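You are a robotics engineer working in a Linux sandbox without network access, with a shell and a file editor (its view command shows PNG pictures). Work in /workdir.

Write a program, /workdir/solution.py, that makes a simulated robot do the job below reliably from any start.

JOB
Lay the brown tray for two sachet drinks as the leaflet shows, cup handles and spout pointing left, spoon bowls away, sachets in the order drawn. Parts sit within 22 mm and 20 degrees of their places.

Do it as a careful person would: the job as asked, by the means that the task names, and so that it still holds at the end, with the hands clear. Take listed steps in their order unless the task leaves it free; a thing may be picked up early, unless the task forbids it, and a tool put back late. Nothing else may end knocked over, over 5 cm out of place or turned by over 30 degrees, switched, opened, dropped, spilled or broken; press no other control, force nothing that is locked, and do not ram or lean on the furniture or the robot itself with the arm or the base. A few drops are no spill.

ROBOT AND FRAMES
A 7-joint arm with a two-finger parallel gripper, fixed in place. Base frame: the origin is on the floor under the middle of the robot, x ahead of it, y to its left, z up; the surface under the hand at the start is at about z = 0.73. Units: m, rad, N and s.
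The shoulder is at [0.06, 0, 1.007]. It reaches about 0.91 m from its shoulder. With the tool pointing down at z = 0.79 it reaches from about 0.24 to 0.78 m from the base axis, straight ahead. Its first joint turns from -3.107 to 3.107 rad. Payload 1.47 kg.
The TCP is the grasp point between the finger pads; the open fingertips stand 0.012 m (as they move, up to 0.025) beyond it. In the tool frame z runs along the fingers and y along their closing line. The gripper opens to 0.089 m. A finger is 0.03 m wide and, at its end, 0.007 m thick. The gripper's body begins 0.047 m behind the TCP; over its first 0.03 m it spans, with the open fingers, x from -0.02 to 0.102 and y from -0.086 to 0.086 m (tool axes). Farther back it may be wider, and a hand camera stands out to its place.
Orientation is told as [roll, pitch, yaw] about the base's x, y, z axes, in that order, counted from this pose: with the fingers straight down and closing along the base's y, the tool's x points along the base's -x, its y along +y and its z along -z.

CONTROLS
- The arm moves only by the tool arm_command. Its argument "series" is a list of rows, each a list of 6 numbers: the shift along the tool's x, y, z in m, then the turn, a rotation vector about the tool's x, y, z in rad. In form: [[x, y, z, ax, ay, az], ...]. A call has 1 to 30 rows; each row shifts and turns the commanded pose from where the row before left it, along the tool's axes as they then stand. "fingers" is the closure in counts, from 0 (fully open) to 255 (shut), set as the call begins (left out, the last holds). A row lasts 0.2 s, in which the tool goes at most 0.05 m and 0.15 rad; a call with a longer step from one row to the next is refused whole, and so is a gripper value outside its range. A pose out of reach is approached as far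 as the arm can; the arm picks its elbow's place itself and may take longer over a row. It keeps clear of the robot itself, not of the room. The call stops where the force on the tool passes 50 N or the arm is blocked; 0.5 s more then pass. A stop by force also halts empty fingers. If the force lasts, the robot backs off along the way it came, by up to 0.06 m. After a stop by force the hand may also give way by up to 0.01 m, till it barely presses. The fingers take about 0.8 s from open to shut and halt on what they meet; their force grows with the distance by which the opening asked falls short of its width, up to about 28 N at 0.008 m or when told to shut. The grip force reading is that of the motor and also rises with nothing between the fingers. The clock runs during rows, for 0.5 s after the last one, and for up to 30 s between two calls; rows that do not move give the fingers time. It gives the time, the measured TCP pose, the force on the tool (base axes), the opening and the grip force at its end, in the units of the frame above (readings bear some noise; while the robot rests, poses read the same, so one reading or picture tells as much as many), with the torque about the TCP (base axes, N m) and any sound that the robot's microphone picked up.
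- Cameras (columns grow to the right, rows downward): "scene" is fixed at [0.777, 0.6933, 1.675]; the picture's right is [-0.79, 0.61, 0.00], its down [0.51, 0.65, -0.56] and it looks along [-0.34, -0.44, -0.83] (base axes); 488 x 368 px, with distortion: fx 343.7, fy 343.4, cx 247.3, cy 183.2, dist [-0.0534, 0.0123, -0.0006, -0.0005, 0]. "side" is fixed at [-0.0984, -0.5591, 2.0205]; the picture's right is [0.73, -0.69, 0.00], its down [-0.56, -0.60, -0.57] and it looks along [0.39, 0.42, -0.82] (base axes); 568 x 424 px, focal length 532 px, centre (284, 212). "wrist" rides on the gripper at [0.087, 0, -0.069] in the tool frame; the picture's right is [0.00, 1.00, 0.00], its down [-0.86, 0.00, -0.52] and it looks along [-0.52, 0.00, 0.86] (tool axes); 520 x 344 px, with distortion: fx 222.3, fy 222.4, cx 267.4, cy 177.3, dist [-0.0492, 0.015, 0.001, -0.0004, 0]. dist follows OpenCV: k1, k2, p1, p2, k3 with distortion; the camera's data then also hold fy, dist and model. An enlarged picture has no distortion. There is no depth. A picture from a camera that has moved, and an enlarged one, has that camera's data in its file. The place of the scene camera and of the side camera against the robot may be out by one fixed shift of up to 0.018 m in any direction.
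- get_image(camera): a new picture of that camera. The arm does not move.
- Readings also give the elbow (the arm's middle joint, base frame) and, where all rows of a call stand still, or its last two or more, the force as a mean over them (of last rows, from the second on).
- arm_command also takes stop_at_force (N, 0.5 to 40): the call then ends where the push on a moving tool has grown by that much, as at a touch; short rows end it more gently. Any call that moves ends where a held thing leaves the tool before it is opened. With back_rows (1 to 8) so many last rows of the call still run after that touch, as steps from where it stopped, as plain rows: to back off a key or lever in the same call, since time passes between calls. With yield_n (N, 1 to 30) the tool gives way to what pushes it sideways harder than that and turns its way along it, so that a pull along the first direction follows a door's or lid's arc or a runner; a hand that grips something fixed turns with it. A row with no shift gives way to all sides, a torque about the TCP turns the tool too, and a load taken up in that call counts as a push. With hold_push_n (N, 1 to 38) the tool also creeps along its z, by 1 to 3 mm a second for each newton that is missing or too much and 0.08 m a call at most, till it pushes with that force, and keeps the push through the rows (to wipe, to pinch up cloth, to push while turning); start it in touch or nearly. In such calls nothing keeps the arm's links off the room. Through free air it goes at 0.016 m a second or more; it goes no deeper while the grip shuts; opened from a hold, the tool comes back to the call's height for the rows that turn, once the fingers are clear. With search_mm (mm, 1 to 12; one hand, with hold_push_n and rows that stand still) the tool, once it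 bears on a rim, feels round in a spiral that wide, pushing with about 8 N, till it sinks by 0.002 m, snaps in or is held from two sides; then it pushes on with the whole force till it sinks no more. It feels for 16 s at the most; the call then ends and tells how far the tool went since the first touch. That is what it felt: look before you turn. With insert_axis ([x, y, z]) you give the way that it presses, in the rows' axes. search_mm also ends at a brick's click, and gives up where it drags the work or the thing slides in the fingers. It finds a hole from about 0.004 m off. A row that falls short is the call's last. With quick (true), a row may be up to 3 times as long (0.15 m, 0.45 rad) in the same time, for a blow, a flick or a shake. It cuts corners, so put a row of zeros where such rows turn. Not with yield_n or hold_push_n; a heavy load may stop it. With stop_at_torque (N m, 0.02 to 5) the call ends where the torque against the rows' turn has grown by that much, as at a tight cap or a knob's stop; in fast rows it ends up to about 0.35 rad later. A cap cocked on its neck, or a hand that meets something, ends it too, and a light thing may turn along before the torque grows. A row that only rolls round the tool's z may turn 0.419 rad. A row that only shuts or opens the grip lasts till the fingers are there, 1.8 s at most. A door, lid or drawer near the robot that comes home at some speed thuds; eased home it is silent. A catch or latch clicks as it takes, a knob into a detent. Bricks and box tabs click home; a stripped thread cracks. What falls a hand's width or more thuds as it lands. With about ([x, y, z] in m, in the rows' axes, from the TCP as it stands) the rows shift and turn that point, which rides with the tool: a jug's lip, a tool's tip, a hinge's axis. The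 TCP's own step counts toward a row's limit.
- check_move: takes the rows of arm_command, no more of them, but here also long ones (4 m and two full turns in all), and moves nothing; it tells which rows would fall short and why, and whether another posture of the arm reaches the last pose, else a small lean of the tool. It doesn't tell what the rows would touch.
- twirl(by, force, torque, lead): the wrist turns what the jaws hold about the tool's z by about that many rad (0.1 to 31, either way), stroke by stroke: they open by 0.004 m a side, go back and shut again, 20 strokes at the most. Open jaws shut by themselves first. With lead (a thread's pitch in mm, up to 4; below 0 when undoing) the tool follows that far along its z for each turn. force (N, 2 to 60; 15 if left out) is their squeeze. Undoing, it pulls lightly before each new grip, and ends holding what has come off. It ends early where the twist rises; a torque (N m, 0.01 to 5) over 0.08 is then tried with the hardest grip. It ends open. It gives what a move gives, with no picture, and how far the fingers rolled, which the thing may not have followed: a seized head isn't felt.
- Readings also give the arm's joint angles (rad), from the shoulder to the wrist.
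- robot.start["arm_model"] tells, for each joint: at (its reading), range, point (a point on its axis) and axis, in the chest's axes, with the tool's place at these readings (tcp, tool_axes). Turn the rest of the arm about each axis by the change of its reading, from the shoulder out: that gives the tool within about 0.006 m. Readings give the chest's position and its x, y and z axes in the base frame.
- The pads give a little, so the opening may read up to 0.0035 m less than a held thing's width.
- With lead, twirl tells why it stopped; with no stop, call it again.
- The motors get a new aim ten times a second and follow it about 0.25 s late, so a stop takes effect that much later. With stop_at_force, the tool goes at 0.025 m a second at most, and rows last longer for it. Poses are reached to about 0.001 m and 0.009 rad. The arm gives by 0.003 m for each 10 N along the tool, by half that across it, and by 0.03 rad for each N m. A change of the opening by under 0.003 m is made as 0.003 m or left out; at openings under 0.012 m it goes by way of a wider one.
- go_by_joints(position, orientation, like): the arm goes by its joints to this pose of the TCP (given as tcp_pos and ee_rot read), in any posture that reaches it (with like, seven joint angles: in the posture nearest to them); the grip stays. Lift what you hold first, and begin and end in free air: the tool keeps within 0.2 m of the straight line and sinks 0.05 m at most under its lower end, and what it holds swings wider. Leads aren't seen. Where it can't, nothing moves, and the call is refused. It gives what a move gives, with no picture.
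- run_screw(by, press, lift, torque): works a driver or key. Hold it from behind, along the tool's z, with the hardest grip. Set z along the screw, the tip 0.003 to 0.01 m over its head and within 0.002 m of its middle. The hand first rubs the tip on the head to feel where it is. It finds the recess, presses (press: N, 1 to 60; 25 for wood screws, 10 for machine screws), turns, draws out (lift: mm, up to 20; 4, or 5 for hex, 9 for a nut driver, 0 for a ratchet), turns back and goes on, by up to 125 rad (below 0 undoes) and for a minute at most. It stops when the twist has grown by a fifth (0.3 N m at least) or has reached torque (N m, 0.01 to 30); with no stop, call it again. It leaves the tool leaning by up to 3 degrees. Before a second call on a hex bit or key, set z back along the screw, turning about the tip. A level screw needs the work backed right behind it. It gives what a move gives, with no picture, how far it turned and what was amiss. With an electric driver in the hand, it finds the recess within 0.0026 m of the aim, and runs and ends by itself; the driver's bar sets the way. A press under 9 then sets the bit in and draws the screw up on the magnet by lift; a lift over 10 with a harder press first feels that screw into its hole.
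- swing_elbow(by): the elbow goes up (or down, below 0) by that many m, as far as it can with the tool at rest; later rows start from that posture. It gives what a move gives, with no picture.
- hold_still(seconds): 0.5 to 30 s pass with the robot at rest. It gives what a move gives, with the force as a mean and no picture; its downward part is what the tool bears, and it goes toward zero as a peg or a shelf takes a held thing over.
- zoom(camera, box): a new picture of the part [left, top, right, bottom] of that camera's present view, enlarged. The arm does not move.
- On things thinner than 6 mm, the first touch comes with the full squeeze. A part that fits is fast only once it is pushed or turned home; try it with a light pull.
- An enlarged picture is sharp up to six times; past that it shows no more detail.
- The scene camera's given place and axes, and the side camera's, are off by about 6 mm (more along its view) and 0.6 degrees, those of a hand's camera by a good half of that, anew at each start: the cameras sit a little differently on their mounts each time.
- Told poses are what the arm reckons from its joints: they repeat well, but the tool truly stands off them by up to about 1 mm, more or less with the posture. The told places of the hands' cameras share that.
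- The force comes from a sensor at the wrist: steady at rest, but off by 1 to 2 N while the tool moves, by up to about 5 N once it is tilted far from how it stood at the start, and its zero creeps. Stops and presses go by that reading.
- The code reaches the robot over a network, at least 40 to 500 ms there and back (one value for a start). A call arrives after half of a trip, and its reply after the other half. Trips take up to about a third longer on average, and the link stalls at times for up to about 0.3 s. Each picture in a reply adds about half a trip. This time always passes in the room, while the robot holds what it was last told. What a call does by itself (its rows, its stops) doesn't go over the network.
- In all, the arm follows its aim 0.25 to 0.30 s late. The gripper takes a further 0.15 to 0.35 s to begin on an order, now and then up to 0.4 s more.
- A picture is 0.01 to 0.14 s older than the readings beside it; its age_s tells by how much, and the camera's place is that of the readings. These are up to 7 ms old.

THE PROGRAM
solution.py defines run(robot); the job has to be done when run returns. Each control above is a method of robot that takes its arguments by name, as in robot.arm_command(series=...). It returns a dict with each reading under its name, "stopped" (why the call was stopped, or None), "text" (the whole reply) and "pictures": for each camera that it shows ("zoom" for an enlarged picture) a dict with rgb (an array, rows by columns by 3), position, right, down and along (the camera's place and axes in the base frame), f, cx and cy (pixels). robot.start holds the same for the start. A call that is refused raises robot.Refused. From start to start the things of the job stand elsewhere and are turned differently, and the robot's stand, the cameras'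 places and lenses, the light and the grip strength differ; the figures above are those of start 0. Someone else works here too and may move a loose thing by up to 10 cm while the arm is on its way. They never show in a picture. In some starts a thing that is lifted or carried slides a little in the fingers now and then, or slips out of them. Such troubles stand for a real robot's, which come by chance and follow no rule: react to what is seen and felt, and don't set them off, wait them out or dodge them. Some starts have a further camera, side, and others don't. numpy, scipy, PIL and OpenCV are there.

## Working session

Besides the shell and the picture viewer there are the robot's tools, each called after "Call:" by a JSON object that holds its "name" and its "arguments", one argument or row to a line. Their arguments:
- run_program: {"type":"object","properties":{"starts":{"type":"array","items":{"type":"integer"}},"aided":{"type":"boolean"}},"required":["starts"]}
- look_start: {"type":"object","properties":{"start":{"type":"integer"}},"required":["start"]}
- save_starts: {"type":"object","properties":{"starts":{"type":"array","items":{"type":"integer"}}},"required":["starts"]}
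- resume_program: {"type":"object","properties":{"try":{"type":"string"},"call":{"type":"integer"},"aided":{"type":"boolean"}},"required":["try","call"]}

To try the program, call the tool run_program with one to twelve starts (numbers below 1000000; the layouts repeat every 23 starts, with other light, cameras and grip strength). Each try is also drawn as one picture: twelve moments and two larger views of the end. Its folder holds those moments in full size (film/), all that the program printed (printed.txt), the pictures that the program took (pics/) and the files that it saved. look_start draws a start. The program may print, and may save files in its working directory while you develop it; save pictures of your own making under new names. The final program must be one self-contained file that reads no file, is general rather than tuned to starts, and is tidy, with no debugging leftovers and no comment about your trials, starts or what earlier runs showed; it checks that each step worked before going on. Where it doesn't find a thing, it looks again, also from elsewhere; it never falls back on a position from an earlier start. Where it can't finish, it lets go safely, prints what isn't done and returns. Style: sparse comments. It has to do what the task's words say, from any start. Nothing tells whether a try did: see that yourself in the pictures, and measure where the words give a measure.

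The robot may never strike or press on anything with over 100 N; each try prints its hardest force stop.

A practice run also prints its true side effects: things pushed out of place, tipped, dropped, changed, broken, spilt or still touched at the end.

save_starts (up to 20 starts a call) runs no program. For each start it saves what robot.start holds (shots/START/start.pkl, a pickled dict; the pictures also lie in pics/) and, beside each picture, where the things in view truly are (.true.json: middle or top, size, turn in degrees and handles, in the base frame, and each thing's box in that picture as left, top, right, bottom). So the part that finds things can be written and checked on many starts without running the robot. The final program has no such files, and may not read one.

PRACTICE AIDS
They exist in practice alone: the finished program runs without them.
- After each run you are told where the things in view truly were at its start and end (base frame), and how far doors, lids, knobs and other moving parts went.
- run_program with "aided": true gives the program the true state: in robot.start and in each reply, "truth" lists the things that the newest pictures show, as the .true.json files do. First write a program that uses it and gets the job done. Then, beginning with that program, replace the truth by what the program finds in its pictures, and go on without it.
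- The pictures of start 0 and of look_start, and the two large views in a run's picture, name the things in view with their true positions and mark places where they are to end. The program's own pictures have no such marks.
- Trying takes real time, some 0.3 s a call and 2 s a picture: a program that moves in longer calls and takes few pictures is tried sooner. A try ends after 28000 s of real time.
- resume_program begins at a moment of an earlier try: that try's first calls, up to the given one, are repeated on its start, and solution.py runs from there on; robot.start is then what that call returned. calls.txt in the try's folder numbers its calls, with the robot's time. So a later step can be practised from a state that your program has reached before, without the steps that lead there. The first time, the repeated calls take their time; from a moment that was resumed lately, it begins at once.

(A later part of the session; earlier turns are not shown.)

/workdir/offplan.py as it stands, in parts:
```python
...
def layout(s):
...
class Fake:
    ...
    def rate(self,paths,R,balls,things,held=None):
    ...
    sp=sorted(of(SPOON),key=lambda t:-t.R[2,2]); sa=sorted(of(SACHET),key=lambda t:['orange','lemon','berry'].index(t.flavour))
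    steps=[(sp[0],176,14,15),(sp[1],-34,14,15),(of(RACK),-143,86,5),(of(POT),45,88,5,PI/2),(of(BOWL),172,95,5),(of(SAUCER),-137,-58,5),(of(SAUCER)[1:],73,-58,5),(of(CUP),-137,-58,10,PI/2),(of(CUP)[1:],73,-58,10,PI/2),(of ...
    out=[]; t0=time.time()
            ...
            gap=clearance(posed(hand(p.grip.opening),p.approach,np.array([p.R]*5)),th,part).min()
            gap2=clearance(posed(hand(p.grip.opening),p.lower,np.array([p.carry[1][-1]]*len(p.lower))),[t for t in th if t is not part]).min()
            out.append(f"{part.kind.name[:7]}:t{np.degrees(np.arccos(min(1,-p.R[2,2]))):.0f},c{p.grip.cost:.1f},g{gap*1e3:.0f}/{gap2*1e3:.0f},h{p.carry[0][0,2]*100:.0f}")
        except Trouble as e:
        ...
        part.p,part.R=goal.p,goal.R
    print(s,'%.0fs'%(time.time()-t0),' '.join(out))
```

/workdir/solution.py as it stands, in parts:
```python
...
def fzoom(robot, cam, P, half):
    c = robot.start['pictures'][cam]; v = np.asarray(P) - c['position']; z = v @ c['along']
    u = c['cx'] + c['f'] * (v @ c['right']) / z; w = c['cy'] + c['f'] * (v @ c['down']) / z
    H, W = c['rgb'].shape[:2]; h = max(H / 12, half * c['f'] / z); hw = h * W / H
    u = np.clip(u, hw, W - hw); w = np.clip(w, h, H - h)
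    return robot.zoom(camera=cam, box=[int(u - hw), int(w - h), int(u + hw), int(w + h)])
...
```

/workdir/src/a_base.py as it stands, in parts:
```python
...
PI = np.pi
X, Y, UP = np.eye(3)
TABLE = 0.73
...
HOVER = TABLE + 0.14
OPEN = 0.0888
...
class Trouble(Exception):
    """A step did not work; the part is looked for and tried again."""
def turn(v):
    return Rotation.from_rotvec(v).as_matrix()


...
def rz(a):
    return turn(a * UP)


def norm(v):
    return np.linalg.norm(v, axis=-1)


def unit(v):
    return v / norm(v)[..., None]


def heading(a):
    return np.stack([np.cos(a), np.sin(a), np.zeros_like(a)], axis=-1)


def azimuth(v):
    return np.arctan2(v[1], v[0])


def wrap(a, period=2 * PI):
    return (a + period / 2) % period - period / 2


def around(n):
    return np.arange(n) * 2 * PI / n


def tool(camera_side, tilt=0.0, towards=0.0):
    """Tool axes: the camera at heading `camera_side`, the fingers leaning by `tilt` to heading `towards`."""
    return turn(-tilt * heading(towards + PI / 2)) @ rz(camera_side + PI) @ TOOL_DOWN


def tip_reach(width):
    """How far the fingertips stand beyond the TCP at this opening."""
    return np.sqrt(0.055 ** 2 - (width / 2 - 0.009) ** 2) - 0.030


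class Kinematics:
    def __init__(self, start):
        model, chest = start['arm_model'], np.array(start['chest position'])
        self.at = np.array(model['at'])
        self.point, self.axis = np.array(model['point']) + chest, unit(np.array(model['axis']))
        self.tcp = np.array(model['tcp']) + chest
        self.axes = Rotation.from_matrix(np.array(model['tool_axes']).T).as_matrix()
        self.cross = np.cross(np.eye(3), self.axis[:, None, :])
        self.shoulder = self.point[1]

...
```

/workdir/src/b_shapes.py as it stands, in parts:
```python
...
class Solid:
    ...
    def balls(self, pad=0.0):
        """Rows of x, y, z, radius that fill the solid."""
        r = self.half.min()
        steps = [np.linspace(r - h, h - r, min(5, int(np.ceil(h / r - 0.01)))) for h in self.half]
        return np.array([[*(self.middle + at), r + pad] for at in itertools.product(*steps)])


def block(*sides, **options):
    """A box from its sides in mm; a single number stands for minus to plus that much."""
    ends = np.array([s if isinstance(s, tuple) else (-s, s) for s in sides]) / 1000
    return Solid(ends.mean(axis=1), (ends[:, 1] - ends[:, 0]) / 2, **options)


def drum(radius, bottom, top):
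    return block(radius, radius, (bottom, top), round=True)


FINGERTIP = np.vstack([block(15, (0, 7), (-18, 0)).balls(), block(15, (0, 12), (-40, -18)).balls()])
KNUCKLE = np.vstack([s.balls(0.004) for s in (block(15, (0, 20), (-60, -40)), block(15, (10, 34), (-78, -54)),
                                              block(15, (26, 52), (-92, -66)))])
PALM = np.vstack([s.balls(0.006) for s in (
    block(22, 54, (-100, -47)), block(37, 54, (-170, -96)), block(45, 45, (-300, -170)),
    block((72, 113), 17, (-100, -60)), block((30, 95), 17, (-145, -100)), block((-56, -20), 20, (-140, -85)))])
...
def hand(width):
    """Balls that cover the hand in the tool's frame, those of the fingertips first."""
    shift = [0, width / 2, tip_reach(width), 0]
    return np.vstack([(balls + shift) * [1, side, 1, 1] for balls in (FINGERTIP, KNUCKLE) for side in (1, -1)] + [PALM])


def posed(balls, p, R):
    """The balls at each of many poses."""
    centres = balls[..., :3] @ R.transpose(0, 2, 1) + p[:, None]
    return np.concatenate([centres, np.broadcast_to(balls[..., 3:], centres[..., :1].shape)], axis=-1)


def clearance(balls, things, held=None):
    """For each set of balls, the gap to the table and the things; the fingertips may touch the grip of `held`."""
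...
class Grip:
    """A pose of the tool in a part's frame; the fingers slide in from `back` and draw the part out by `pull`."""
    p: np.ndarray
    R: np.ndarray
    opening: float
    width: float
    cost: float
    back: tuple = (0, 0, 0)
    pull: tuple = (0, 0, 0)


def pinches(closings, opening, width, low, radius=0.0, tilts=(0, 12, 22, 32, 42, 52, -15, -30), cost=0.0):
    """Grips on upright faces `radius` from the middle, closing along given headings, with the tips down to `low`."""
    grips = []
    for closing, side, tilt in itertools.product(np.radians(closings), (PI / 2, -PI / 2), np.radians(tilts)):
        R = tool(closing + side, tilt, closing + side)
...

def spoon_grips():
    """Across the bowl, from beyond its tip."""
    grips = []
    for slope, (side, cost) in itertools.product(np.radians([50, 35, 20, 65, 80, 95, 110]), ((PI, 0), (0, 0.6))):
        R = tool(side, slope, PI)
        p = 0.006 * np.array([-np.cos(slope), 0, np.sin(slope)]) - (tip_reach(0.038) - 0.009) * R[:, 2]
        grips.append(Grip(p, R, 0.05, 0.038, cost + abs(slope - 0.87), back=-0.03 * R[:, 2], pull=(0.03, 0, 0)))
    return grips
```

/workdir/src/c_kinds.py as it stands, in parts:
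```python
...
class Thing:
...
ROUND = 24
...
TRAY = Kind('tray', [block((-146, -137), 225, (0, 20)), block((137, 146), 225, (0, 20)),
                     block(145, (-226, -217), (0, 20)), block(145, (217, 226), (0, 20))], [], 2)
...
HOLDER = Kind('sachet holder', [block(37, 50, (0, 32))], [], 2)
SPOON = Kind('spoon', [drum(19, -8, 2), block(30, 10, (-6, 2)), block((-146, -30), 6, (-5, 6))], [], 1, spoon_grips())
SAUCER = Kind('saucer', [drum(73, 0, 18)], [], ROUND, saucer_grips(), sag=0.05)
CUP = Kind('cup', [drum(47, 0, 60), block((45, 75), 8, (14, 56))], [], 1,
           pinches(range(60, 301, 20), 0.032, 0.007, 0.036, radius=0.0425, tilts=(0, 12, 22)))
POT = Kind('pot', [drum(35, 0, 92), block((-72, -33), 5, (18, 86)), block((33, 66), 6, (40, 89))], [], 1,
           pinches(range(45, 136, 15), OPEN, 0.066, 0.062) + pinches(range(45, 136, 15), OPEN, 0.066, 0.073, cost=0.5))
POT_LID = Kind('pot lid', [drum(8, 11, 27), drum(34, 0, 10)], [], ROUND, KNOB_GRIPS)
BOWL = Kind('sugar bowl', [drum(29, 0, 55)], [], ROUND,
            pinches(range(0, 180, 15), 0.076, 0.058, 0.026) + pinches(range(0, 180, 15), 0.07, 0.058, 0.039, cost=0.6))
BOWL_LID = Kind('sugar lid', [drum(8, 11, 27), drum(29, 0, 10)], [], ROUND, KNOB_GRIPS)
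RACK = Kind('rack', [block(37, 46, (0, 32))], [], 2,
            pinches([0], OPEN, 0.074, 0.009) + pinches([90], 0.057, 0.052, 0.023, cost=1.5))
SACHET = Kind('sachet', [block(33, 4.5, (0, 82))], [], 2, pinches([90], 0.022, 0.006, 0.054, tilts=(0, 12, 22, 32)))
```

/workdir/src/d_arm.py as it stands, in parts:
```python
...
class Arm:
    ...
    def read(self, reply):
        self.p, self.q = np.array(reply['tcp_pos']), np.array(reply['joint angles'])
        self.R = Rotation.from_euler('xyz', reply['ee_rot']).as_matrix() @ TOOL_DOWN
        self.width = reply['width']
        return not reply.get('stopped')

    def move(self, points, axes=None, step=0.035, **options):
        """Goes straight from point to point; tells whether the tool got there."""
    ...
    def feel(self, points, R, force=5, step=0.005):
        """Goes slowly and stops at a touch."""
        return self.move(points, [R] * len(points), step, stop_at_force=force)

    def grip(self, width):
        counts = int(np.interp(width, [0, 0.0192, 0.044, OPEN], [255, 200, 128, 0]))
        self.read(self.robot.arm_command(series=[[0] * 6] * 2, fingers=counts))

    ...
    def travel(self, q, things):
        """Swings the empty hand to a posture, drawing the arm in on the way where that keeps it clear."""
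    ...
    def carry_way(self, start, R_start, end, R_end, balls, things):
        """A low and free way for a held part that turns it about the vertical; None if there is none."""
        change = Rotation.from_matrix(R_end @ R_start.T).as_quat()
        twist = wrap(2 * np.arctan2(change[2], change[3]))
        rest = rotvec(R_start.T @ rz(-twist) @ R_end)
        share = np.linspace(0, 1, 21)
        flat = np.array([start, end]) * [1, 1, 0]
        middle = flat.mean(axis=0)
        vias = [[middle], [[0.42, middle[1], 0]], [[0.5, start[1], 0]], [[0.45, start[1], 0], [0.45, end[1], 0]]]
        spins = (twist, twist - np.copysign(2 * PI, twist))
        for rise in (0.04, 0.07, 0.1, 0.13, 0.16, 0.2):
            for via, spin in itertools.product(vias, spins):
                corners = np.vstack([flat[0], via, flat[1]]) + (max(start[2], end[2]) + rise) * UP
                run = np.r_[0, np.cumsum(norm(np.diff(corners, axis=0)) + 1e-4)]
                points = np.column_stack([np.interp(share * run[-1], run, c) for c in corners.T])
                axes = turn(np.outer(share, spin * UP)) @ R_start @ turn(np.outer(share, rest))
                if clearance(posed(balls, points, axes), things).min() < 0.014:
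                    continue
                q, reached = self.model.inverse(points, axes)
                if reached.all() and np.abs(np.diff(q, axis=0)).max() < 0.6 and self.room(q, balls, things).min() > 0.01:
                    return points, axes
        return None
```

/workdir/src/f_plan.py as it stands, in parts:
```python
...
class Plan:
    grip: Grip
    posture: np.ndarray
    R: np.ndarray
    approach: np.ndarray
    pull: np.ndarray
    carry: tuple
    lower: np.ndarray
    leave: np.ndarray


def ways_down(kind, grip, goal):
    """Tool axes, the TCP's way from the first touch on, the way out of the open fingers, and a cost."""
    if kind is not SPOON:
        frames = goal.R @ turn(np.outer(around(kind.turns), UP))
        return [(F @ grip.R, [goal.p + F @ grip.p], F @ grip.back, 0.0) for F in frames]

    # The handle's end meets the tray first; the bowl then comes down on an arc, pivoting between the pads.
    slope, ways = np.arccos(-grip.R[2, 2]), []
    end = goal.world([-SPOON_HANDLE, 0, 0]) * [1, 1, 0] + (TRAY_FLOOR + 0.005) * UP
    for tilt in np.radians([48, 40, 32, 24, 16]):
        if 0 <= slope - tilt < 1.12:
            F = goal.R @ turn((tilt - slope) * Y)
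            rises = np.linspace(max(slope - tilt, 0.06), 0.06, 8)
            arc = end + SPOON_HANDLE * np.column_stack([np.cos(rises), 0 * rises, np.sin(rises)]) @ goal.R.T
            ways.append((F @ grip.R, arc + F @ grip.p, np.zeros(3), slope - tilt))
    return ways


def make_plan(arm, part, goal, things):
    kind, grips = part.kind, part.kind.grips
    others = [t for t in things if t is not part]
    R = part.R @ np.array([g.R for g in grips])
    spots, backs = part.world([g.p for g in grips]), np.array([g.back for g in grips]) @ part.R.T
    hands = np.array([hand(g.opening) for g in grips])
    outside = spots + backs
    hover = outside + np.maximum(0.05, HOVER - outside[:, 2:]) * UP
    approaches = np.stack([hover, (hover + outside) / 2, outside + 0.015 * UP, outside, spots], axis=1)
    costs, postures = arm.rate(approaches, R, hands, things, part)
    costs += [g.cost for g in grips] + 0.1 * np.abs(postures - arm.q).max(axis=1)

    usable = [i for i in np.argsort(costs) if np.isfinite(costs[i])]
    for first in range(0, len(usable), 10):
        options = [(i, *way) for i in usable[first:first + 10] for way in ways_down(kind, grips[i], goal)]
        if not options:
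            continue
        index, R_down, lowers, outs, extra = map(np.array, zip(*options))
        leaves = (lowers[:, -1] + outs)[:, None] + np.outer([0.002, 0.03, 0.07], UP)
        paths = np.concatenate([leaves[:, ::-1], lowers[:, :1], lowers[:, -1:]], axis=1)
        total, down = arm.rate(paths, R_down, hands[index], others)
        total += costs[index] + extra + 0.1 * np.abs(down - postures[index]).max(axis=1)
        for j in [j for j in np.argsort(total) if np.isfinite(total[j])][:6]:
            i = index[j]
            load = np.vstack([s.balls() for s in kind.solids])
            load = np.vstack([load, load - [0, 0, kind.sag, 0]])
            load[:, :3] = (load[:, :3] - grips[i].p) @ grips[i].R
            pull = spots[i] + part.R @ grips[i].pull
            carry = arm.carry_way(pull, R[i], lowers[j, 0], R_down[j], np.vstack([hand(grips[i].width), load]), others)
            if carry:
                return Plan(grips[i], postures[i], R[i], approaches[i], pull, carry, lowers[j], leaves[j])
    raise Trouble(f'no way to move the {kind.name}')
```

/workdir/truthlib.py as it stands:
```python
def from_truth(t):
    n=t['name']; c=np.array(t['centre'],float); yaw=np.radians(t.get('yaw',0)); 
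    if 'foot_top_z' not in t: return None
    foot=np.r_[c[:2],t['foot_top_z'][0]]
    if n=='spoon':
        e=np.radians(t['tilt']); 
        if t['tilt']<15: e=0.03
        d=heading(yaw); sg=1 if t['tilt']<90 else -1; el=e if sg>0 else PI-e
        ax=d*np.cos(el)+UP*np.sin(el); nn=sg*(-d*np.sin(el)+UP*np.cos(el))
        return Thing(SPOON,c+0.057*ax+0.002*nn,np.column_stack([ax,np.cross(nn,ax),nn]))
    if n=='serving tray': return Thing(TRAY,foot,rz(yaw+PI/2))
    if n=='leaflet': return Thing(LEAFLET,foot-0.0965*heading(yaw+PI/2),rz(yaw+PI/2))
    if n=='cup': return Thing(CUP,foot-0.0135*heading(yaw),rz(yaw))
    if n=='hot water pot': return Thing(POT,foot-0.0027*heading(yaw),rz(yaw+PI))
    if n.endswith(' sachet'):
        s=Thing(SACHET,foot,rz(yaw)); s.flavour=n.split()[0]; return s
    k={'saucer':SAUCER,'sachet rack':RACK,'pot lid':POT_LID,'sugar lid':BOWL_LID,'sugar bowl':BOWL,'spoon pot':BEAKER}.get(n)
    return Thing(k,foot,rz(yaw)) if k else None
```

```bash
cd /workdir && python3 - <<'E'
s=open('src/b_shapes.py').read()
a=s.index('KNUCKLE ='); b=s.index('PALM =')
s=s[:a]+'''FINGER = np.vstack([block(15, (0, 20), (-60, -40)).balls(0.002), block(15, (8, 34), (-78, -54)).balls(0.002)])
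KNUCKLE = block(15, (31, 57), (-64, -38)).balls(0.002)
'''+s[b:]
s=s.replace('''    shift = [0, width / 2, tip_reach(width), 0]
    return np.vstack([(balls + shift) * [1, side, 1, 1] for balls in (FINGERTIP, KNUCKLE) for side in (1, -1)] + [PALM])
''','''    shift = [0, width / 2, tip_reach(width), 0]
    moving = FINGERTIP + shift, FINGER + shift, KNUCKLE + [0, 0.33 * width, -0.28 * width, 0]
    return np.vstack([balls * [1, side, 1, 1] for balls in moving for side in (1, -1)] + [PALM])
''').replace("s.balls(0.006) for s","s.balls(0.004) for s")
open('src/b_shapes.py','w').write(s)
s=open('src/c_kinds.py').read()
s=s.replace("[drum(19, -8, 2), block(30, 10, (-6, 2)), block((-146, -30), 6, (-5, 6))]","[drum(15, -7, 1), block(27, 7, (-6, 1)), block((-146, -27), 6, (-5, 6))]")
open('src/c_kinds.py','w').write(s)
s=open('src/d_arm.py').read()
s=s.replace('''        for rise in (0.04, 0.07, 0.1, 0.13, 0.16, 0.2):
            for via, spin in itertools.product(vias, spins):
                corners = np.vstack([flat[0], via, flat[1]]) + (max(start[2], end[2]) + rise) * UP
''','''        for inward, rise in itertools.product((0, 0.025), np.arange(0.04, 0.21, 0.02)):
            for via, spin in itertools.product(vias, spins):
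                corners = np.vstack([flat[0] - inward * unit(flat[0]), via, flat[1]])
                corners[:, 2] = max(start[2], end[2]) + rise
''')
open('src/d_arm.py','w').write(s)
s=open('offplan.py').read()
s=s.replace("[(sp[0],176,14,15),(sp[1],-34,14,15),(of(RACK),-143,86,5),(of(POT),45,88,5,PI/2),(of(BOWL),172,95,5),(of(SAUCER),-137,-58,5),(of(SAUCER)[1:],73,-58,5),","[(of(SAUCER),-137,-58,5),(of(SAUCER)[1:],73,-58,5),(sp[0],176,14,15),(sp[1],-34,14,15),(of(RACK),-143,86,5),(of(POT),45,88,5,PI/2),(of(BOWL),172,95,5),")
s=s.replace("{part.kind.name[:7]}:t","{part.kind.name[:2]}:t").replace(",c{p.grip.cost:.1f}","")
open('offplan.py','w').write(s)
E
(python3 offplan.py 0 1 2 3 4 5 6 7 8 9 10 11 > /tmp/o1 2>&1 & python3 offplan.py 12 13 14 15 16 17 18 19 20 21 22 > /tmp/o2 2>&1; wait); cat /tmp/o1 /tmp/o2
```

```text
0 5s sa:t50,g9/14,h84 sa:t50,g9/14,h84 sp:t1,g4/6,h97 sp:t72,g17/14,h100 ra:t0,g30/35,h86 po:t12,g23/40,h86 su:t12,g22/14,h86 cu:t0,g14/23,h84 cu:t0,g14/23,h84 su:t12,g5/9,h87 po:t32,g5/9,h90 sa:t0,g4/26,h92 sa:t0,g5/4,h90 sa:t0,g15/5,h90
1 14s sa:t50,g9/14,h84 sa:t50,g9/14,h84 sp:t1,g3/6,h97 sp:t57,g18/14,h98 ra:t0,g30/35,h86 po:t12,g15/40,h90 su:t12,g22/14,h86 cu:t0,g14/23,h84 cu:t0,g14/23,h84 su:t0,g4/8,h86 po:t12,g5/9,h90 sa:t0,g5/26,h92 sa:t0,g5/4,h92 sa:t0,g15/4,h92
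2 7s sa:t50,g9/14,h86 sa:t50,g9/14,h84 sp:t1,g3/6,h97 sp:t27,g18/14,h99 ra:t0,g20/1,h84 po:t12,g23/40,h88 su:t0,g20/16,h86 cu:t0,g14/23,h84 cu:t0,g14/23,h86 su:t0,g4/8,h86 po:t12,g5/9,h90 sa:t0,g5/26,h94 sa:t0,g5/5,h94 sa:t0,g15/4,h94
3 7s sa:t50,g9/14,h84 sa:t50,g9/14,h86 sp:t1,g3/6,h97 sp:t12,g18/14,h100 ra:t32,g6/1,h97 po:t22,g14/40,h90 su:t0,g20/16,h86 cu:t0,g14/23,h84 cu:t0,g14/23,h84 su:t12,g5/9,h87 po:t0,g4/8,h90 sa:t0,g4/26,h92 sa:t0,g5/5,h90 sa:t0,g15/4,h90
4 5s sa:t50,g9/14,h90 sa:t50,g9/14,h88 sp:t1,g3/6,h97 sp:t72,g14/14,h98 ra:t12,g31/36,h86 po:t0,g22/40,h88 su:t22,g22/10,h87 cu:t0,g14/23,h84 cu:t0,g14/23,h84 su:t12,g5/9,h87 po:t0,g4/8,h90 sa:t0,g5/26,h92 sa:t0,g5/4,h90 sa:t0,g15/4,h90
5 17s sa:t50,g9/14,h90 sa:t50,g9/14,h84 sp:t1,g3/6,h97 sp:t57,g18/14,h98 ra:t0,g30/35,h86 po:t0,g21/40,h88 su:t32,g18/18,h87 cu:t0,g14/23,h84 cu:t0,g14/23,h84 su:t0,g4/8,h86 po:t12,g5/9,h90 sa:t12,g4/26,h92 sa:t0,g5/4,h90 sa:t0,g15/4,h90
6 6s sa:t50,g9/14,h84 sa:t50,g9/14,h84 sp:t1,g3/6,h97 **spoon FAIL** ra:t0,g20/1,h84 po:t22,g24/40,h90 su:t0,g20/16,h86 cu:t0,g14/23,h84 cu:t0,g14/23,h86 su:t0,g4/8,h86 po:t0,g4/8,h90 sa:t0,g5/26,h94 sa:t0,g5/5,h94 sa:t0,g15/4,h94
7 6s sa:t50,g9/14,h84 sa:t50,g8/14,h84 sp:t1,g2/6,h97 sp:t72,g17/14,h100 ra:t0,g20/1,h84 po:t0,g16/40,h88 su:t0,g20/16,h86 cu:t0,g14/23,h84 cu:t0,g14/23,h86 su:t12,g5/9,h87 po:t12,g5/9,h90 sa:t0,g5/26,h94 sa:t0,g5/4,h94 sa:t0,g15/5,h94
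8 6s sa:t50,g9/14,h84 sa:t50,g9/14,h84 sp:t1,g3/6,h97 sp:t72,g17/14,h98 ra:t0,g30/35,h86 po:t22,g24/40,h88 su:t32,g22/18,h87 cu:t0,g14/23,h84 cu:t0,g14/23,h84 su:t12,g5/9,h87 po:t0,g4/8,h90 sa:t0,g4/26,h92 sa:t0,g5/5,h90 sa:t0,g15/4,h90
9 7s sa:t50,g9/14,h84 sa:t50,g9/14,h84 sp:t1,g2/6,h97 sp:t42,g18/14,h99 ra:t0,g30/35,h86 po:t0,g22/40,h88 su:t0,g20/16,h86 cu:t0,g14/23,h84 cu:t0,g14/23,h86 su:t12,g5/9,h87 po:t12,g5/9,h90 sa:t0,g5/26,h94 sa:t0,g5/4,h94 sa:t0,g15/5,h94
10 6s sa:t50,g9/14,h84 sa:t50,g9/14,h84 sp:t1,g3/6,h97 sp:t72,g15/14,h100 ra:t0,g30/35,h86 po:t12,g23/40,h88 su:t12,g22/14,h86 cu:t0,g14/23,h84 cu:t0,g14/23,h86 su:t12,g5/9,h87 po:t0,g4/8,h90 sa:t0,g5/26,h94 sa:t0,g5/5,h94 sa:t0,g15/4,h94
11 8s sa:t50,g9/14,h84 sa:t50,g9/14,h88 sp:t1,g3/6,h97 sp:t27,g18/14,h99 ra:t0,g20/1,h84 po:t12,g23/40,h90 su:t22,g22/14,h87 cu:t0,g14/23,h84 cu:t0,g14/23,h84 su:t0,g4/8,h86 po:t0,g4/8,h90 sa:t12,g4/26,h92 sa:t0,g5/4,h90 sa:t0,g15/4,h90
12 6s sa:t50,g9/14,h88 sa:t50,g9/14,h84 sp:t1,g3/6,h97 sp:t72,g14/14,h100 ra:t0,g20/1,h80 po:t22,g14/40,h90 su:t12,g22/19,h86 cu:t0,g14/23,h84 cu:t0,g14/23,h84 su:t12,g5/9,h87 po:t0,g4/8,h90 sa:t0,g4/26,h92 sa:t0,g5/5,h90 sa:t0,g15/4,h90
13 4s sa:t50,g9/14,h84 sa:t50,g9/14,h84 sp:t1,g2/6,h97 **spoon FAIL** ra:t0,g20/1,h84 po:t12,g16/40,h86 su:t12,g22/19,h86 cu:t0,g14/23,h84 cu:t0,g14/23,h84 su:t12,g5/9,h87 po:t0,g4/8,h90 sa:t0,g4/26,h92 sa:t0,g5/4,h90 sa:t0,g15/5,h90
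14 7s sa:t50,g9/14,h84 sa:t50,g9/14,h84 sp:t1,g2/8,h97 sp:t42,g18/12,h99 ra:t32,g3/33,h88 po:t12,g15/40,h90 su:t12,g22/19,h84 cu:t0,g14/23,h84 cu:t0,g14/23,h84 su:t0,g4/8,h86 po:t0,g4/8,h90 sa:t0,g4/26,h92 sa:t0,g5/4,h90 sa:t0,g15/4,h90
15 8s sa:t50,g9/14,h84 sa:t50,g9/14,h84 sp:t1,g2/6,h97 sp:t72,g17/14,h98 ra:t42,g6/36,h98 po:t12,g23/40,h88 su:t0,g20/16,h86 cu:t0,g14/23,h84 cu:t0,g14/23,h84 su:t12,g5/9,h87 po:t12,g5/9,h90 sa:t0,g4/26,h92 sa:t0,g5/5,h90 sa:t0,g15/4,h90
16 6s sa:t50,g9/14,h86 sa:t50,g9/14,h84 sp:t1,g3/6,h97 sp:t42,g18/14,h99 ra:t0,g30/35,h86 po:t12,g23/40,h88 su:t22,g22/14,h87 cu:t0,g14/23,h84 cu:t0,g14/23,h86 su:t12,g5/9,h87 po:t0,g4/8,h90 sa:t0,g5/26,h94 sa:t0,g5/4,h94 sa:t0,g15/4,h94
17 5s sa:t50,g9/14,h84 sa:t50,g9/14,h84 sp:t1,g3/6,h97 sp:t72,g17/14,h100 ra:t0,g30/35,h86 po:t22,g16/40,h90 su:t12,g22/19,h86 cu:t0,g14/23,h84 cu:t0,g14/23,h84 su:t0,g4/8,h86 po:t0,g4/8,h90 sa:t0,g4/26,h92 sa:t0,g5/5,h90 sa:t0,g15/4,h90
18 5s sa:t50,g9/14,h84 sa:t50,g9/14,h84 sp:t1,g3/6,h97 **spoon FAIL** ra:t0,g20/1,h84 po:t32,g23/40,h90 su:t0,g20/16,h86 cu:t0,g14/23,h84 cu:t0,g14/23,h84 su:t0,g4/8,h86 po:t0,g4/8,h90 sa:t0,g4/26,h92 sa:t0,g5/5,h90 sa:t0,g15/4,h90
19 7s sa:t50,g9/14,h96 sa:t50,g9/14,h84 sp:t1,g2/6,h97 sp:t72,g15/14,h98 ra:t12,g31/36,h86 po:t0,g22/40,h90 su:t22,g8/21,h88 cu:t0,g14/23,h84 cu:t0,g14/23,h86 su:t12,g5/9,h87 po:t0,g4/8,h90 sa:t22,g5/27,h92 sa:t0,g5/4,h94 sa:t12,g16/4,h94
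20 8s sa:t50,g9/14,h84 sa:t50,g9/14,h88 sp:t1,g2/6,h97 sp:t12,g18/14,h100 ra:t0,g30/35,h86 po:t0,g22/40,h88 su:t12,g22/19,h86 cu:t0,g14/23,h84 cu:t0,g14/23,h86 su:t12,g5/9,h87 po:t12,g5/9,h90 sa:t0,g5/26,h94 sa:t0,g5/4,h94 sa:t0,g15/5,h94
21 19s sa:t50,g9/14,h86 sa:t50,g9/14,h88 sp:t1,g3/6,h97 sp:t102,g9/15,h99 ra:t12,g31/36,h86 po:t22,g16/40,h90 su:t0,g20/16,h86 cu:t0,g14/23,h84 cu:t0,g14/23,h84 su:t0,g4/8,h86 po:t0,g4/8,h90 sa:t12,g4/26,h92 sa:t0,g5/4,h90 sa:t0,g15/4,h90
22 6s sa:t50,g9/14,h84 sa:t50,g9/14,h84 sp:t1,g3/6,h97 sp:t72,g16/14,h100 ra:t0,g20/1,h84 po:t0,g22/40,h88 su:t0,g20/16,h86 cu:t0,g14/23,h84 cu:t0,g14/23,h86 su:t12,g5/9,h87 po:t0,g4/8,h90 sa:t0,g5/26,h94 sa:t0,g5/5,h94 sa:t0,g15/4,h94
```

```bash
cd /workdir && python3 - <<'E'
s=open('src/b_shapes.py').read()
s=s.replace("[50, 35, 20, 65, 80, 95, 110]","[50, 35, 65, 80, 95, 110]")
s=s.replace('''    pull: tuple = (0, 0, 0)

''','''    pull: tuple = (0, 0, 0)

    @property
    def release(self):
        return min(self.opening, self.width + 0.012)

''')
open('src/b_shapes.py','w').write(s)
s=open('src/c_kinds.py').read()
s=s.replace("pinches([0], OPEN, 0.074, 0.009)","pinches([0], OPEN, 0.074, 0.014)").replace("0.023, cost=1.5","0.023, cost=2.5")
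open('src/c_kinds.py','w').write(s)
s=open('src/d_arm.py').read()
s=s.replace('''        for inward, rise in itertools.product((0, 0.025), np.arange(0.04, 0.21, 0.02)):
            for via, spin in itertools.product(vias, spins):
                corners = np.vstack([flat[0] - inward * unit(flat[0]), via, flat[1]])
                corners[:, 2] = max(start[2], end[2]) + rise
''','''        for rise in np.arange(0.04, 0.21, 0.02):
            for via, spin in itertools.product(vias, spins):
                corners = np.vstack([flat[0], via, flat[1]]) + (max(start[2], end[2]) + rise) * UP
''')
open('src/d_arm.py','w').write(s)
s=open('src/f_plan.py').read()
s=s.replace('''def make_plan(''','''def ways_up(part, grip, p, R):
    """Poses from which the part can rise straight; a spoon may first lean toward the robot, to stay in reach."""
    p = p + part.R @ grip.pull
    pivot = p - 0.09 * part.R[:, 0]
    leans = [turn(-a * heading(azimuth(p) + PI / 2)) for a in ((0, 0.15, 0.3) if part.kind is SPOON else (0,))]
    return [(pivot + F @ (p - pivot), F @ R) for F in leans]


def make_plan(''')
s=s.replace('''            pull = spots[i] + part.R @ grips[i].pull
            carry = arm.carry_way(pull, R[i], lowers[j, 0], R_down[j], np.vstack([hand(grips[i].width), load]), others)
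            if carry:
                return Plan(grips[i], postures[i], R[i], approaches[i], pull, carry, lowers[j], leaves[j])
''','''            load = np.vstack([hand(grips[i].width), load])
            for pull in ways_up(part, grips[i], spots[i], R[i]):
                carry = arm.carry_way(*pull, lowers[j, 0], R_down[j], load, others)
                if carry:
                    return Plan(grips[i], postures[i], R[i], approaches[i], pull, carry, lowers[j], leaves[j])
''')
s=s.replace("arm.rate(paths, R_down, hands[index], others)","arm.rate(paths, R_down, np.array([hand(grips[i].release) for i in index]), others)")
s=s.replace("    pull: np.ndarray\n","    pull: tuple\n")
open('src/f_plan.py','w').write(s)
s=open('offplan.py').read()
s=s.replace("gap2=clearance(posed(hand(p.grip.opening)","gap2=clearance(posed(hand(p.grip.release)")
s=s.replace("print(s,'%.0fs'%(time.time()-t0),' '.join(out))","print(s,'%.0fs'%(time.time()-t0),' '.join(out[2:5]+[o for o in out if '**' in o]))")
open('offplan.py','w').write(s)
E
(python3 offplan.py 0 1 2 3 4 5 6 7 8 9 10 11 > /tmp/o1 2>&1 & python3 offplan.py 12 13 14 15 16 17 18 19 20 21 22 > /tmp/o2 2>&1; wait); cat /tmp/o1 /tmp/o2
```

```text
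0 6s sp:t1,g4/6,h97 sp:t72,g17/14,h100 ra:t0,g25/4,h85
1 7s sp:t1,g3/6,h97 sp:t72,g14/14,h98 ra:t0,g25/4,h85
2 7s sp:t1,g3/6,h97 sp:t27,g18/14,h101 ra:t0,g25/4,h85
3 9s sp:t1,g3/6,h97 sp:t12,g18/14,h100 ra:t32,g6/5,h95
4 5s sp:t1,g3/6,h97 sp:t72,g14/14,h98 ra:t12,g17/5,h85
5 9s sp:t1,g3/6,h97 sp:t72,g14/14,h98 ra:t0,g25/4,h85
6 6s sp:t1,g3/6,h97 **spoon FAIL** ra:t0,g25/4,h85 **spoon FAIL**
7 6s sp:t1,g2/6,h97 sp:t72,g17/14,h100 ra:t0,g25/4,h85
8 8s sp:t1,g3/6,h97 sp:t72,g17/14,h98 ra:t0,g25/4,h85
9 7s sp:t1,g2/6,h97 sp:t42,g18/14,h101 ra:t0,g25/4,h85
10 5s sp:t1,g3/6,h97 sp:t72,g15/14,h100 ra:t0,g25/4,h85
11 9s sp:t1,g3/6,h97 sp:t27,g18/14,h99 ra:t0,g25/4,h85
12 8s sp:t1,g3/6,h97 sp:t72,g14/14,h100 ra:t0,g25/4,h81
13 5s sp:t1,g2/6,h97 **spoon FAIL** ra:t0,g25/4,h85 **spoon FAIL**
14 8s sp:t1,g2/8,h97 sp:t42,g18/12,h99 ra:t32,g3/33,h88
15 10s sp:t1,g2/6,h97 sp:t72,g17/14,h98 ra:t42,g6/36,h98
16 7s sp:t1,g3/6,h97 sp:t42,g18/14,h99 ra:t0,g25/4,h85
17 5s sp:t1,g3/6,h97 sp:t72,g17/14,h100 ra:t0,g25/4,h85
18 5s sp:t1,g3/6,h97 **spoon FAIL** ra:t0,g25/4,h85 **spoon FAIL**
19 7s sp:t1,g2/6,h97 sp:t72,g15/14,h98 ra:t12,g21/5,h85
20 16s sp:t1,g2/6,h97 sp:t12,g18/14,h100 ra:t0,g25/4,h85
21 9s sp:t1,g3/6,h97 sp:t72,g14/14,h98 ra:t12,g26/5,h85
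22 6s sp:t1,g3/6,h97 sp:t72,g16/14,h100 ra:t0,g25/4,h85
```

```bash
cd /workdir && D=1 python3 offplan.py 6 13 18 2>&1 | cut -c1-200
```

```text
spoon
  rate n 12 reach 4 0 finite 0
      10 z [ 0.16 -0.13 -0.98] q [ 1.02  0.96 -0.    0.88 -0.21  1.34 -1.37] False floor 40 {}
      8 z [ 0.35 -0.29 -0.89] q [ 1.11  1.08  0.    0.71 -0.46  1.48 -1.26] False floor 40 {}
      11 z [ 0.16 -0.13 -0.98] q [ 1.02  0.96  0.    0.88 -0.21  1.34  1.77] False floor 40 {}
      9 z [ 0.35 -0.29 -0.89] q [ 1.11  1.08  0.    0.71 -0.46  1.48  1.88] False floor 40 {}
no way to move the spoon
6 6s sp:t1,g3/6,h97 **spoon FAIL** ra:t0,g25/4,h85 **spoon FAIL**
spoon
  rate n 12 reach 0 0 finite 0
no way to move the spoon
13 5s sp:t1,g2/6,h97 **spoon FAIL** ra:t0,g25/4,h85 **spoon FAIL**
spoon
  rate n 12 reach 0 0 finite 0
no way to move the spoon
18 5s sp:t1,g3/6,h97 **spoon FAIL** ra:t0,g25/4,h85 **spoon FAIL**
```

```bash
cd /workdir && cat > diag3.py <<'E'
from offplan import *
for s in range(23):
    th=layout(s); arm=Arm(Fake(pickle.load(open(f'shots/{s}/start.pkl','rb'))))
    out=[]
    for sp in sorted([t for t in th if t.kind is SPOON],key=lambda t:-t.R[2,2]):
        v=sp.p-arm.model.shoulder; out.append('p %s d %.3f az %.0f lean-az %.0f rel %.0f'%(sp.p,norm(v[:2]),np.degrees(azimuth(v)),np.degrees(sp.yaw),np.degrees(wrap(sp.yaw-azimuth(v)))))
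    print(s,' | '.join(out))
E
python3 diag3.py
```

```text
0 p [0.49 0.48 0.85] d 0.647 az 48 lean-az -130 rel -178 | p [0.48 0.54 0.86] d 0.679 az 52 lean-az 167 rel 115
1 p [0.45 0.4  0.85] d 0.560 az 46 lean-az -162 rel 152 | p [0.46 0.46 0.86] d 0.610 az 49 lean-az 136 rel 87
2 p [0.42 0.5  0.85] d 0.618 az 54 lean-az -156 rel 150 | p [0.43 0.56 0.86] d 0.669 az 56 lean-az 142 rel 86
3 p [0.5  0.42 0.85] d 0.612 az 44 lean-az -178 rel 138 | p [0.53 0.47 0.86] d 0.667 az 45 lean-az 120 rel 75
4 p [0.45 0.36 0.85] d 0.525 az 43 lean-az -158 rel 159 | p [0.46 0.41 0.86] d 0.572 az 46 lean-az 139 rel 93
5 p [0.47 0.38 0.85] d 0.561 az 43 lean-az -161 rel 156 | p [0.49 0.43 0.86] d 0.610 az 45 lean-az 137 rel 92
6 p [0.46 0.5  0.85] d 0.640 az 52 lean-az -157 rel 151 | p [0.47 0.56 0.86] d 0.691 az 54 lean-az 140 rel 86
7 p [0.45 0.49 0.85] d 0.625 az 52 lean-az -144 rel 164 | p [0.44 0.55 0.86] d 0.668 az 55 lean-az 154 rel 99
8 p [0.55 0.42 0.85] d 0.645 az 40 lean-az -149 rel 171 | p [0.56 0.47 0.86] d 0.684 az 44 lean-az 148 rel 104
9 p [0.46 0.49 0.85] d 0.633 az 51 lean-az -154 rel 155 | p [0.47 0.54 0.86] d 0.679 az 53 lean-az 144 rel 91
10 p [0.43 0.44 0.85] d 0.576 az 50 lean-az -150 rel 160 | p [0.43 0.5  0.86] d 0.622 az 53 lean-az 147 rel 94
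11 p [0.49 0.4  0.85] d 0.590 az 43 lean-az -177 rel 140 | p [0.52 0.45 0.86] d 0.644 az 44 lean-az 120 rel 76
12 p [0.47 0.4  0.85] d 0.575 az 44 lean-az -156 rel 160 | p [0.48 0.46 0.86] d 0.621 az 47 lean-az 142 rel 95
13 p [0.5  0.5  0.85] d 0.666 az 49 lean-az -171 rel 140 | p [0.52 0.55 0.86] d 0.719 az 50 lean-az 127 rel 77
14 p [0.51 0.41 0.85] d 0.610 az 42 lean-az -168 rel 150 | p [0.53 0.46 0.86] d 0.660 az 44 lean-az 129 rel 85
15 p [0.55 0.4  0.85] d 0.636 az 39 lean-az -157 rel 164 | p [0.56 0.46 0.86] d 0.680 az 42 lean-az 140 rel 98
16 p [0.48 0.37 0.85] d 0.561 az 42 lean-az -177 rel 141 | p [0.51 0.42 0.86] d 0.615 az 43 lean-az 120 rel 77
17 p [0.51 0.51 0.85] d 0.676 az 49 lean-az -127 rel -176 | p [0.49 0.56 0.86] d 0.705 az 53 lean-az 170 rel 117
18 p [0.5  0.53 0.85] d 0.694 az 50 lean-az -150 rel 160 | p [0.51 0.59 0.86] d 0.740 az 53 lean-az 147 rel 94
19 p [0.43 0.25 0.85] d 0.450 az 34 lean-az -157 rel 169 | p [0.44 0.31 0.86] d 0.491 az 38 lean-az 140 rel 102
20 p [0.45 0.49 0.85] d 0.624 az 51 lean-az -168 rel 141 | p [0.47 0.54 0.86] d 0.677 az 53 lean-az 130 rel 77
21 p [0.5  0.38 0.85] d 0.576 az 41 lean-az -159 rel 160 | p [0.51 0.43 0.86] d 0.622 az 44 lean-az 139 rel 95
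22 p [0.44 0.43 0.85] d 0.573 az 49 lean-az -139 rel 172 | p [0.43 0.49 0.86] d 0.612 az 53 lean-az 159 rel 106
```

```bash
cd /workdir && python3 - <<'E'
s=open('src/b_shapes.py').read()
i=s.index('def spoon_grips():')
s=s[:i]+'''def spoon_grips():
    """Across the bowl, from beyond its tip; a little askew only where the arm reaches no other way."""
    grips = []
    for slope, side, skew in itertools.product(np.radians([50, 35, 65, 80, 95, 110]), (PI, 0), (0, 0.15, -0.15, 0.28, -0.28)):
        R = tool(side, slope, PI) @ turn(skew * X)
        p = 0.006 * np.array([-np.cos(slope), 0, np.sin(slope)]) - (tip_reach(0.038) - 0.009) * R[:, 2]
        grips.append(Grip(p, R, 0.05, 0.038, abs(slope - 0.87) + 0.6 * (side == 0) + 20 * abs(skew),
                          back=-0.03 * R[:, 2], pull=(0.03, 0, 0), skew=skew))
    return grips
'''
s=s.replace("    pull: tuple = (0, 0, 0)\n","    pull: tuple = (0, 0, 0)\n    skew: float = 0.0\n")
open('src/b_shapes.py','w').write(s)
s=open('src/f_plan.py').read()
s=s.replace("    slope, ways = np.arccos(-grip.R[2, 2]), []\n","    R = grip.R @ turn(-grip.skew * X)\n    p, slope, ways = R @ (grip.p @ grip.R), np.arccos(-R[2, 2]), []\n")
s=s.replace("ways.append((F @ grip.R, arc + F @ grip.p,","ways.append((F @ R, arc + F @ p,")
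s=s.replace("np.maximum(0.05, HOVER","np.maximum(0.03, HOVER")
open('src/f_plan.py','w').write(s)
s=open('offplan.py').read()
s=s.replace("h{p.carry","k{p.grip.skew},h{p.carry")
open('offplan.py','w').write(s)
E
python3 offplan.py 3 6 13 18 20
```

```text
3 8s sp:t1,g3/6,k0,h97 sp:t12,g18/14,k0,h100 ra:t32,g6/5,k0.0,h95
6 6s sp:t1,g3/6,k0,h97 sp:t12,g18/14,k0,h99 ra:t0,g25/4,k0.0,h85
13 6s sp:t1,g2/6,k0,h97 sp:t15,g14/14,k-0.15,h100 ra:t0,g25/4,k0.0,h85
18 6s sp:t1,g3/6,k0,h97 sp:t57,g15/15,k-0.15,h100 ra:t0,g25/4,k0.0,h85
20 13s sp:t1,g2/6,k0,h97 sp:t12,g18/14,k0,h100 ra:t0,g25/4,k0.0,h85
```

```bash
cd /workdir && cat > src/g_job.py <<'E'


# The job

@dataclass
class Step:
    name: str
    part: Thing
    base: Thing
    spot: tuple
    yaw: float = 0.0


class Job:
    def __init__(self, robot):
        self.robot, self.arm = robot, Arm(robot)
        self.lens = wrist = robot.start['pictures']['wrist']
        self.eye = (wrist['position'] - self.arm.p) @ self.arm.R
        self.eye_axes = self.arm.R.T @ np.column_stack([wrist['right'], wrist['down'], wrist['along']])
        self.things = []

    def all(self, kind):
        return sorted((t for t in self.things if t.kind is kind), key=lambda t: -t.p[1])

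    def snap(self, point, radius):
        """An enlarged picture around a point, from where the hand is."""
        v = ((point - self.arm.p) @ self.arm.R - self.eye) @ self.eye_axes
        rows, columns = self.lens['rgb'].shape[:2]
        half = np.clip(self.lens['f'] * radius * 1.1 / max(v[2], 0.05), rows / 12, 0.3 * rows) * np.array([1.5, 1])
        middle = self.lens['f'] * v[:2] / max(v[2], 0.05) + [self.lens['cx'], self.lens['cy']]
        middle = np.clip(middle, half, [columns, rows] - half)
        return self.view(self.robot.zoom(camera='wrist', box=np.r_[middle - half, middle + half].astype(int).tolist()))

    def look(self, point, radius, distance=0.3, slant=0.0, towards=None, sides=around(12)):
        """Brings the camera over a point, looking down or with a slant towards a heading, and takes a picture."""
        outward = azimuth(point - self.arm.model.shoulder)
        ray = self.eye_axes @ unit(np.array([0, -0.35, 1]))
        leans = np.array([0, 0.15, 0.3, 0.45, 0.6, 0.75])
        aim = turn(-slant * heading((outward if towards is None else towards) + PI / 2))
        R = np.array([turn(-lean * heading(outward + PI / 2)) @ aim @ tool(side, np.arccos(ray[2]), side)
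                      for lean in leans for side in sides])
        p = point - R @ (self.eye + distance * ray)
        cost, q = self.arm.rate(p[:, None], R, hand(self.arm.width) + [0, 0, 0, 0.02], self.things)
        cost += 6 * np.repeat(leans, len(sides)) + 0.2 * np.abs(q - self.arm.q).max(axis=1)
        if not np.isfinite(cost.min()):
            raise Trouble('no place to look from')
        self.arm.travel(q[cost.argmin()], self.things)
        return self.snap(point, radius)

    def goal(self, step):
        facing = self.tray.yaw if step.base.kind is not RACK else self.tray.yaw + wrap(step.base.yaw - self.tray.yaw, PI)
        return Thing(step.part.kind, step.base.p + rz(facing) @ step.spot / 1000, rz(facing + step.yaw))

    def sits(self, step):
        part, goal = step.part, self.goal(step)
        turned = 0 if part.kind.turns == ROUND else abs(wrap(part.yaw - goal.yaw, 2 * PI / part.kind.turns))
        return norm(part.p - goal.p) < 0.012 and turned < 0.2 and part.R[2, 2] > 0.9

    def lay(self, step):
        arm, part = self.arm, step.part
        self.locate(part)
        goal = self.goal(step)
        plan = make_plan(arm, part, goal, self.things)
        grip = plan.grip
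        self.note('plan', step, plan)
        arm.grip(grip.opening)
        arm.travel(plan.posture, self.things)
        self.confirm(part)
        if not (arm.feel(plan.approach[2:3], plan.R) and arm.feel(plan.approach[3:], plan.R, step=0.003)):
            self.note('touched')
            arm.move(plan.approach[-2::-1])
            raise Trouble('the fingers met something')
        arm.grip(0)
        self.note('shut')
        if abs(arm.width - grip.width) > 0.006 or arm.width < 0.001:
            arm.grip(grip.opening)
            arm.move(plan.approach[-2::-1])
            raise Trouble('the grip missed')
        points, axes = plan.carry
        if not (arm.move([plan.pull[0], points[0]], [plan.pull[1], axes[0]], step=0.015) and arm.move(points[1:], axes[1:])):
            self.note('lost')
            raise Trouble('lost')
        self.note('carried')
        R = axes[-1]
        down = arm.feel([plan.lower[0] + 0.01 * UP], R) and arm.feel(plan.lower[:1], R, step=0.0015)
        self.note('down %s %s' % (down, (arm.p - plan.lower[0]) * 1000))
        if len(plan.lower) > 1:
            arm.feel(plan.lower[1:], R, force=8)
            self.note('arc %s' % ((arm.p - plan.lower[-1]) * 1000))
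        arm.grip(grip.release)
        shift = arm.p - plan.lower[-1]
        arm.move(plan.leave[:1] + shift, step=0.008)
        arm.move([arm.p + max(0.05, HOVER - arm.p[2]) * UP], step=0.015)
        part.p, part.R = goal.p, goal.R

    def steps(self):
        tray = self.tray
        (rack,), (pot,), (bowl,) = self.all(RACK), self.all(POT), self.all(BOWL)
        saucers, cups = self.all(SAUCER), self.all(CUP)
        spoons = sorted(self.all(SPOON), key=lambda t: -t.R[2, 2])
        return [
            [Step('left saucer', saucers[0], tray, (-58, 137, 5)), Step('right saucer', saucers[1], tray, (-58, -73, 5)),
             Step('right spoon', spoons[0], tray, (14, -176, 15)), Step('left spoon', spoons[1], tray, (14, 34, 15)),
             Step('rack', rack, tray, (86, 143, 5)), Step('pot', pot, tray, (88, -45, 5), PI / 2),
             Step('sugar bowl', bowl, tray, (95, -172, 5))],
            [Step('left cup', cups[0], saucers[0], (0, 0, 5), PI / 2), Step('right cup', cups[1], saucers[1], (0, 0, 5), PI / 2),
             Step('sugar lid', self.all(BOWL_LID)[0], bowl, (0, 0, 49)), Step('pot lid', self.all(POT_LID)[0], pot, (0, 0, 86)),
             *(Step(f'{f} sachet', self.sachets[f], rack, (0, 32 - 32 * i, 4)) for i, f in enumerate(self.order))]]

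    def run(self):
        self.survey()
        for stage in self.steps():
            for step in stage:
                for _ in range(3):
                    try:
                        self.lay(step)
                        self.locate(step.part)
                        self.note('end', step)
                        if self.sits(step):
                            break
                    except Trouble as trouble:
                        print(step.name, trouble)
                        self.arm.grip(0.03)
                        self.arm.move([self.arm.p + 0.03 * UP])
E
cat > truthjob.py <<'E'
np.set_printoptions(precision=1, suppress=True, linewidth=170)
class TruthJob(Job):
    def view(self, reply): return reply
    def parse(self, o): return [x for x in (from_truth(t) for t in o['truth'] if 'centre' in t) if x and abs(x.p[1]) < 0.75]
    def survey(self):
        for y in (0.0, 0.28, 0.56, -0.28, -0.56):
            for x in self.parse(self.look(np.array([0.54, y, TABLE]), 0.3, 0.58, sides=[PI / 2, -PI / 2])):
                if not any(t.kind is x.kind and norm(t.p - x.p) < 0.01 for t in self.things): self.things.append(x)
        self.tray = self.all(TRAY)[0]; self.sachets = {s.flavour: s for s in self.all(SACHET)}; self.order = ['orange', 'lemon', 'berry']
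        m = np.mean([t.p for t in self.all(SACHET)], 0); self.things.append(Thing(HOLDER, np.r_[m[:2], TABLE], rz(PI / 2)))
    def update(self, o):
        seen = self.parse(o); moved = []
        for x in seen:
            same = [t for t in self.things if t.kind is x.kind and getattr(t, 'flavour', 0) == getattr(x, 'flavour', 0)]
            if not same: continue
            t = min(same, key=lambda t: norm(t.p - x.p))
            if any(y is not x and y.kind is x.kind and getattr(y, 'flavour', 0) == getattr(x, 'flavour', 0) and norm(t.p - y.p) < norm(t.p - x.p) for y in seen): continue
            if norm(t.p - x.p) > 0.004: print('   MOVED', x.kind.name, (x.p - t.p) * 1000, 'yaw %.0f' % np.degrees(wrap(x.yaw - t.yaw)), 't', o['t'] if 't' in o else ''); moved.append(t)
            t.p, t.R = x.p, x.R
        self.last = o
        return moved
    def locate(self, part): self.update(self.look(part.p + part.kind.top * UP, 0.1))
    def confirm(self, part):
        if part in self.update(self.snap(part.p, 0.08)): raise Trouble('moved')
    def note(self, what, step=None, plan=None):
        a = self.arm; o = a.reply
        if what == 'plan': print(step.name, 'tilt %.0f open %.0f cost %.1f skew %s h %.2f' % (np.degrees(np.arccos(min(1, -plan.R[2, 2]))), plan.grip.opening * 1e3, plan.grip.cost, plan.grip.skew, plan.carry[0][0, 2]))
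        elif what == 'end':
            g = self.goal(step); tr = [t for t in self.last['truth'] if 'centre' in t and from_truth(t) and norm(from_truth(t).p - step.part.p) < 1e-6]
            print('   end', (step.part.p - g.p) * 1e3, 'yaw %.0f' % np.degrees(wrap(step.part.yaw - g.yaw)), 'tilt', [t['tilt'] for t in tr], self.sits(step))
        else: print('   ', what, 'w %.1f' % (a.width * 1e3), 'F', np.array(o['wrist_force']), 'q7 %.2f q3 %.2f' % (a.q[6], a.q[2]), (o['stopped'] or '')[:90], o.get('sound', '') or '')
_read = Arm.read
def read(self, reply):
    self.reply = reply
    if reply.get('sound'): print('   sound', reply['sound'])
    return _read(self, reply)
Arm.read = read
def run(robot): TruthJob(robot).run()
E
cat src/a_base.py src/b_shapes.py src/c_kinds.py src/d_arm.py src/f_plan.py src/g_job.py truthlib.py truthjob.py > solution.py
```

```text
(no output)
```

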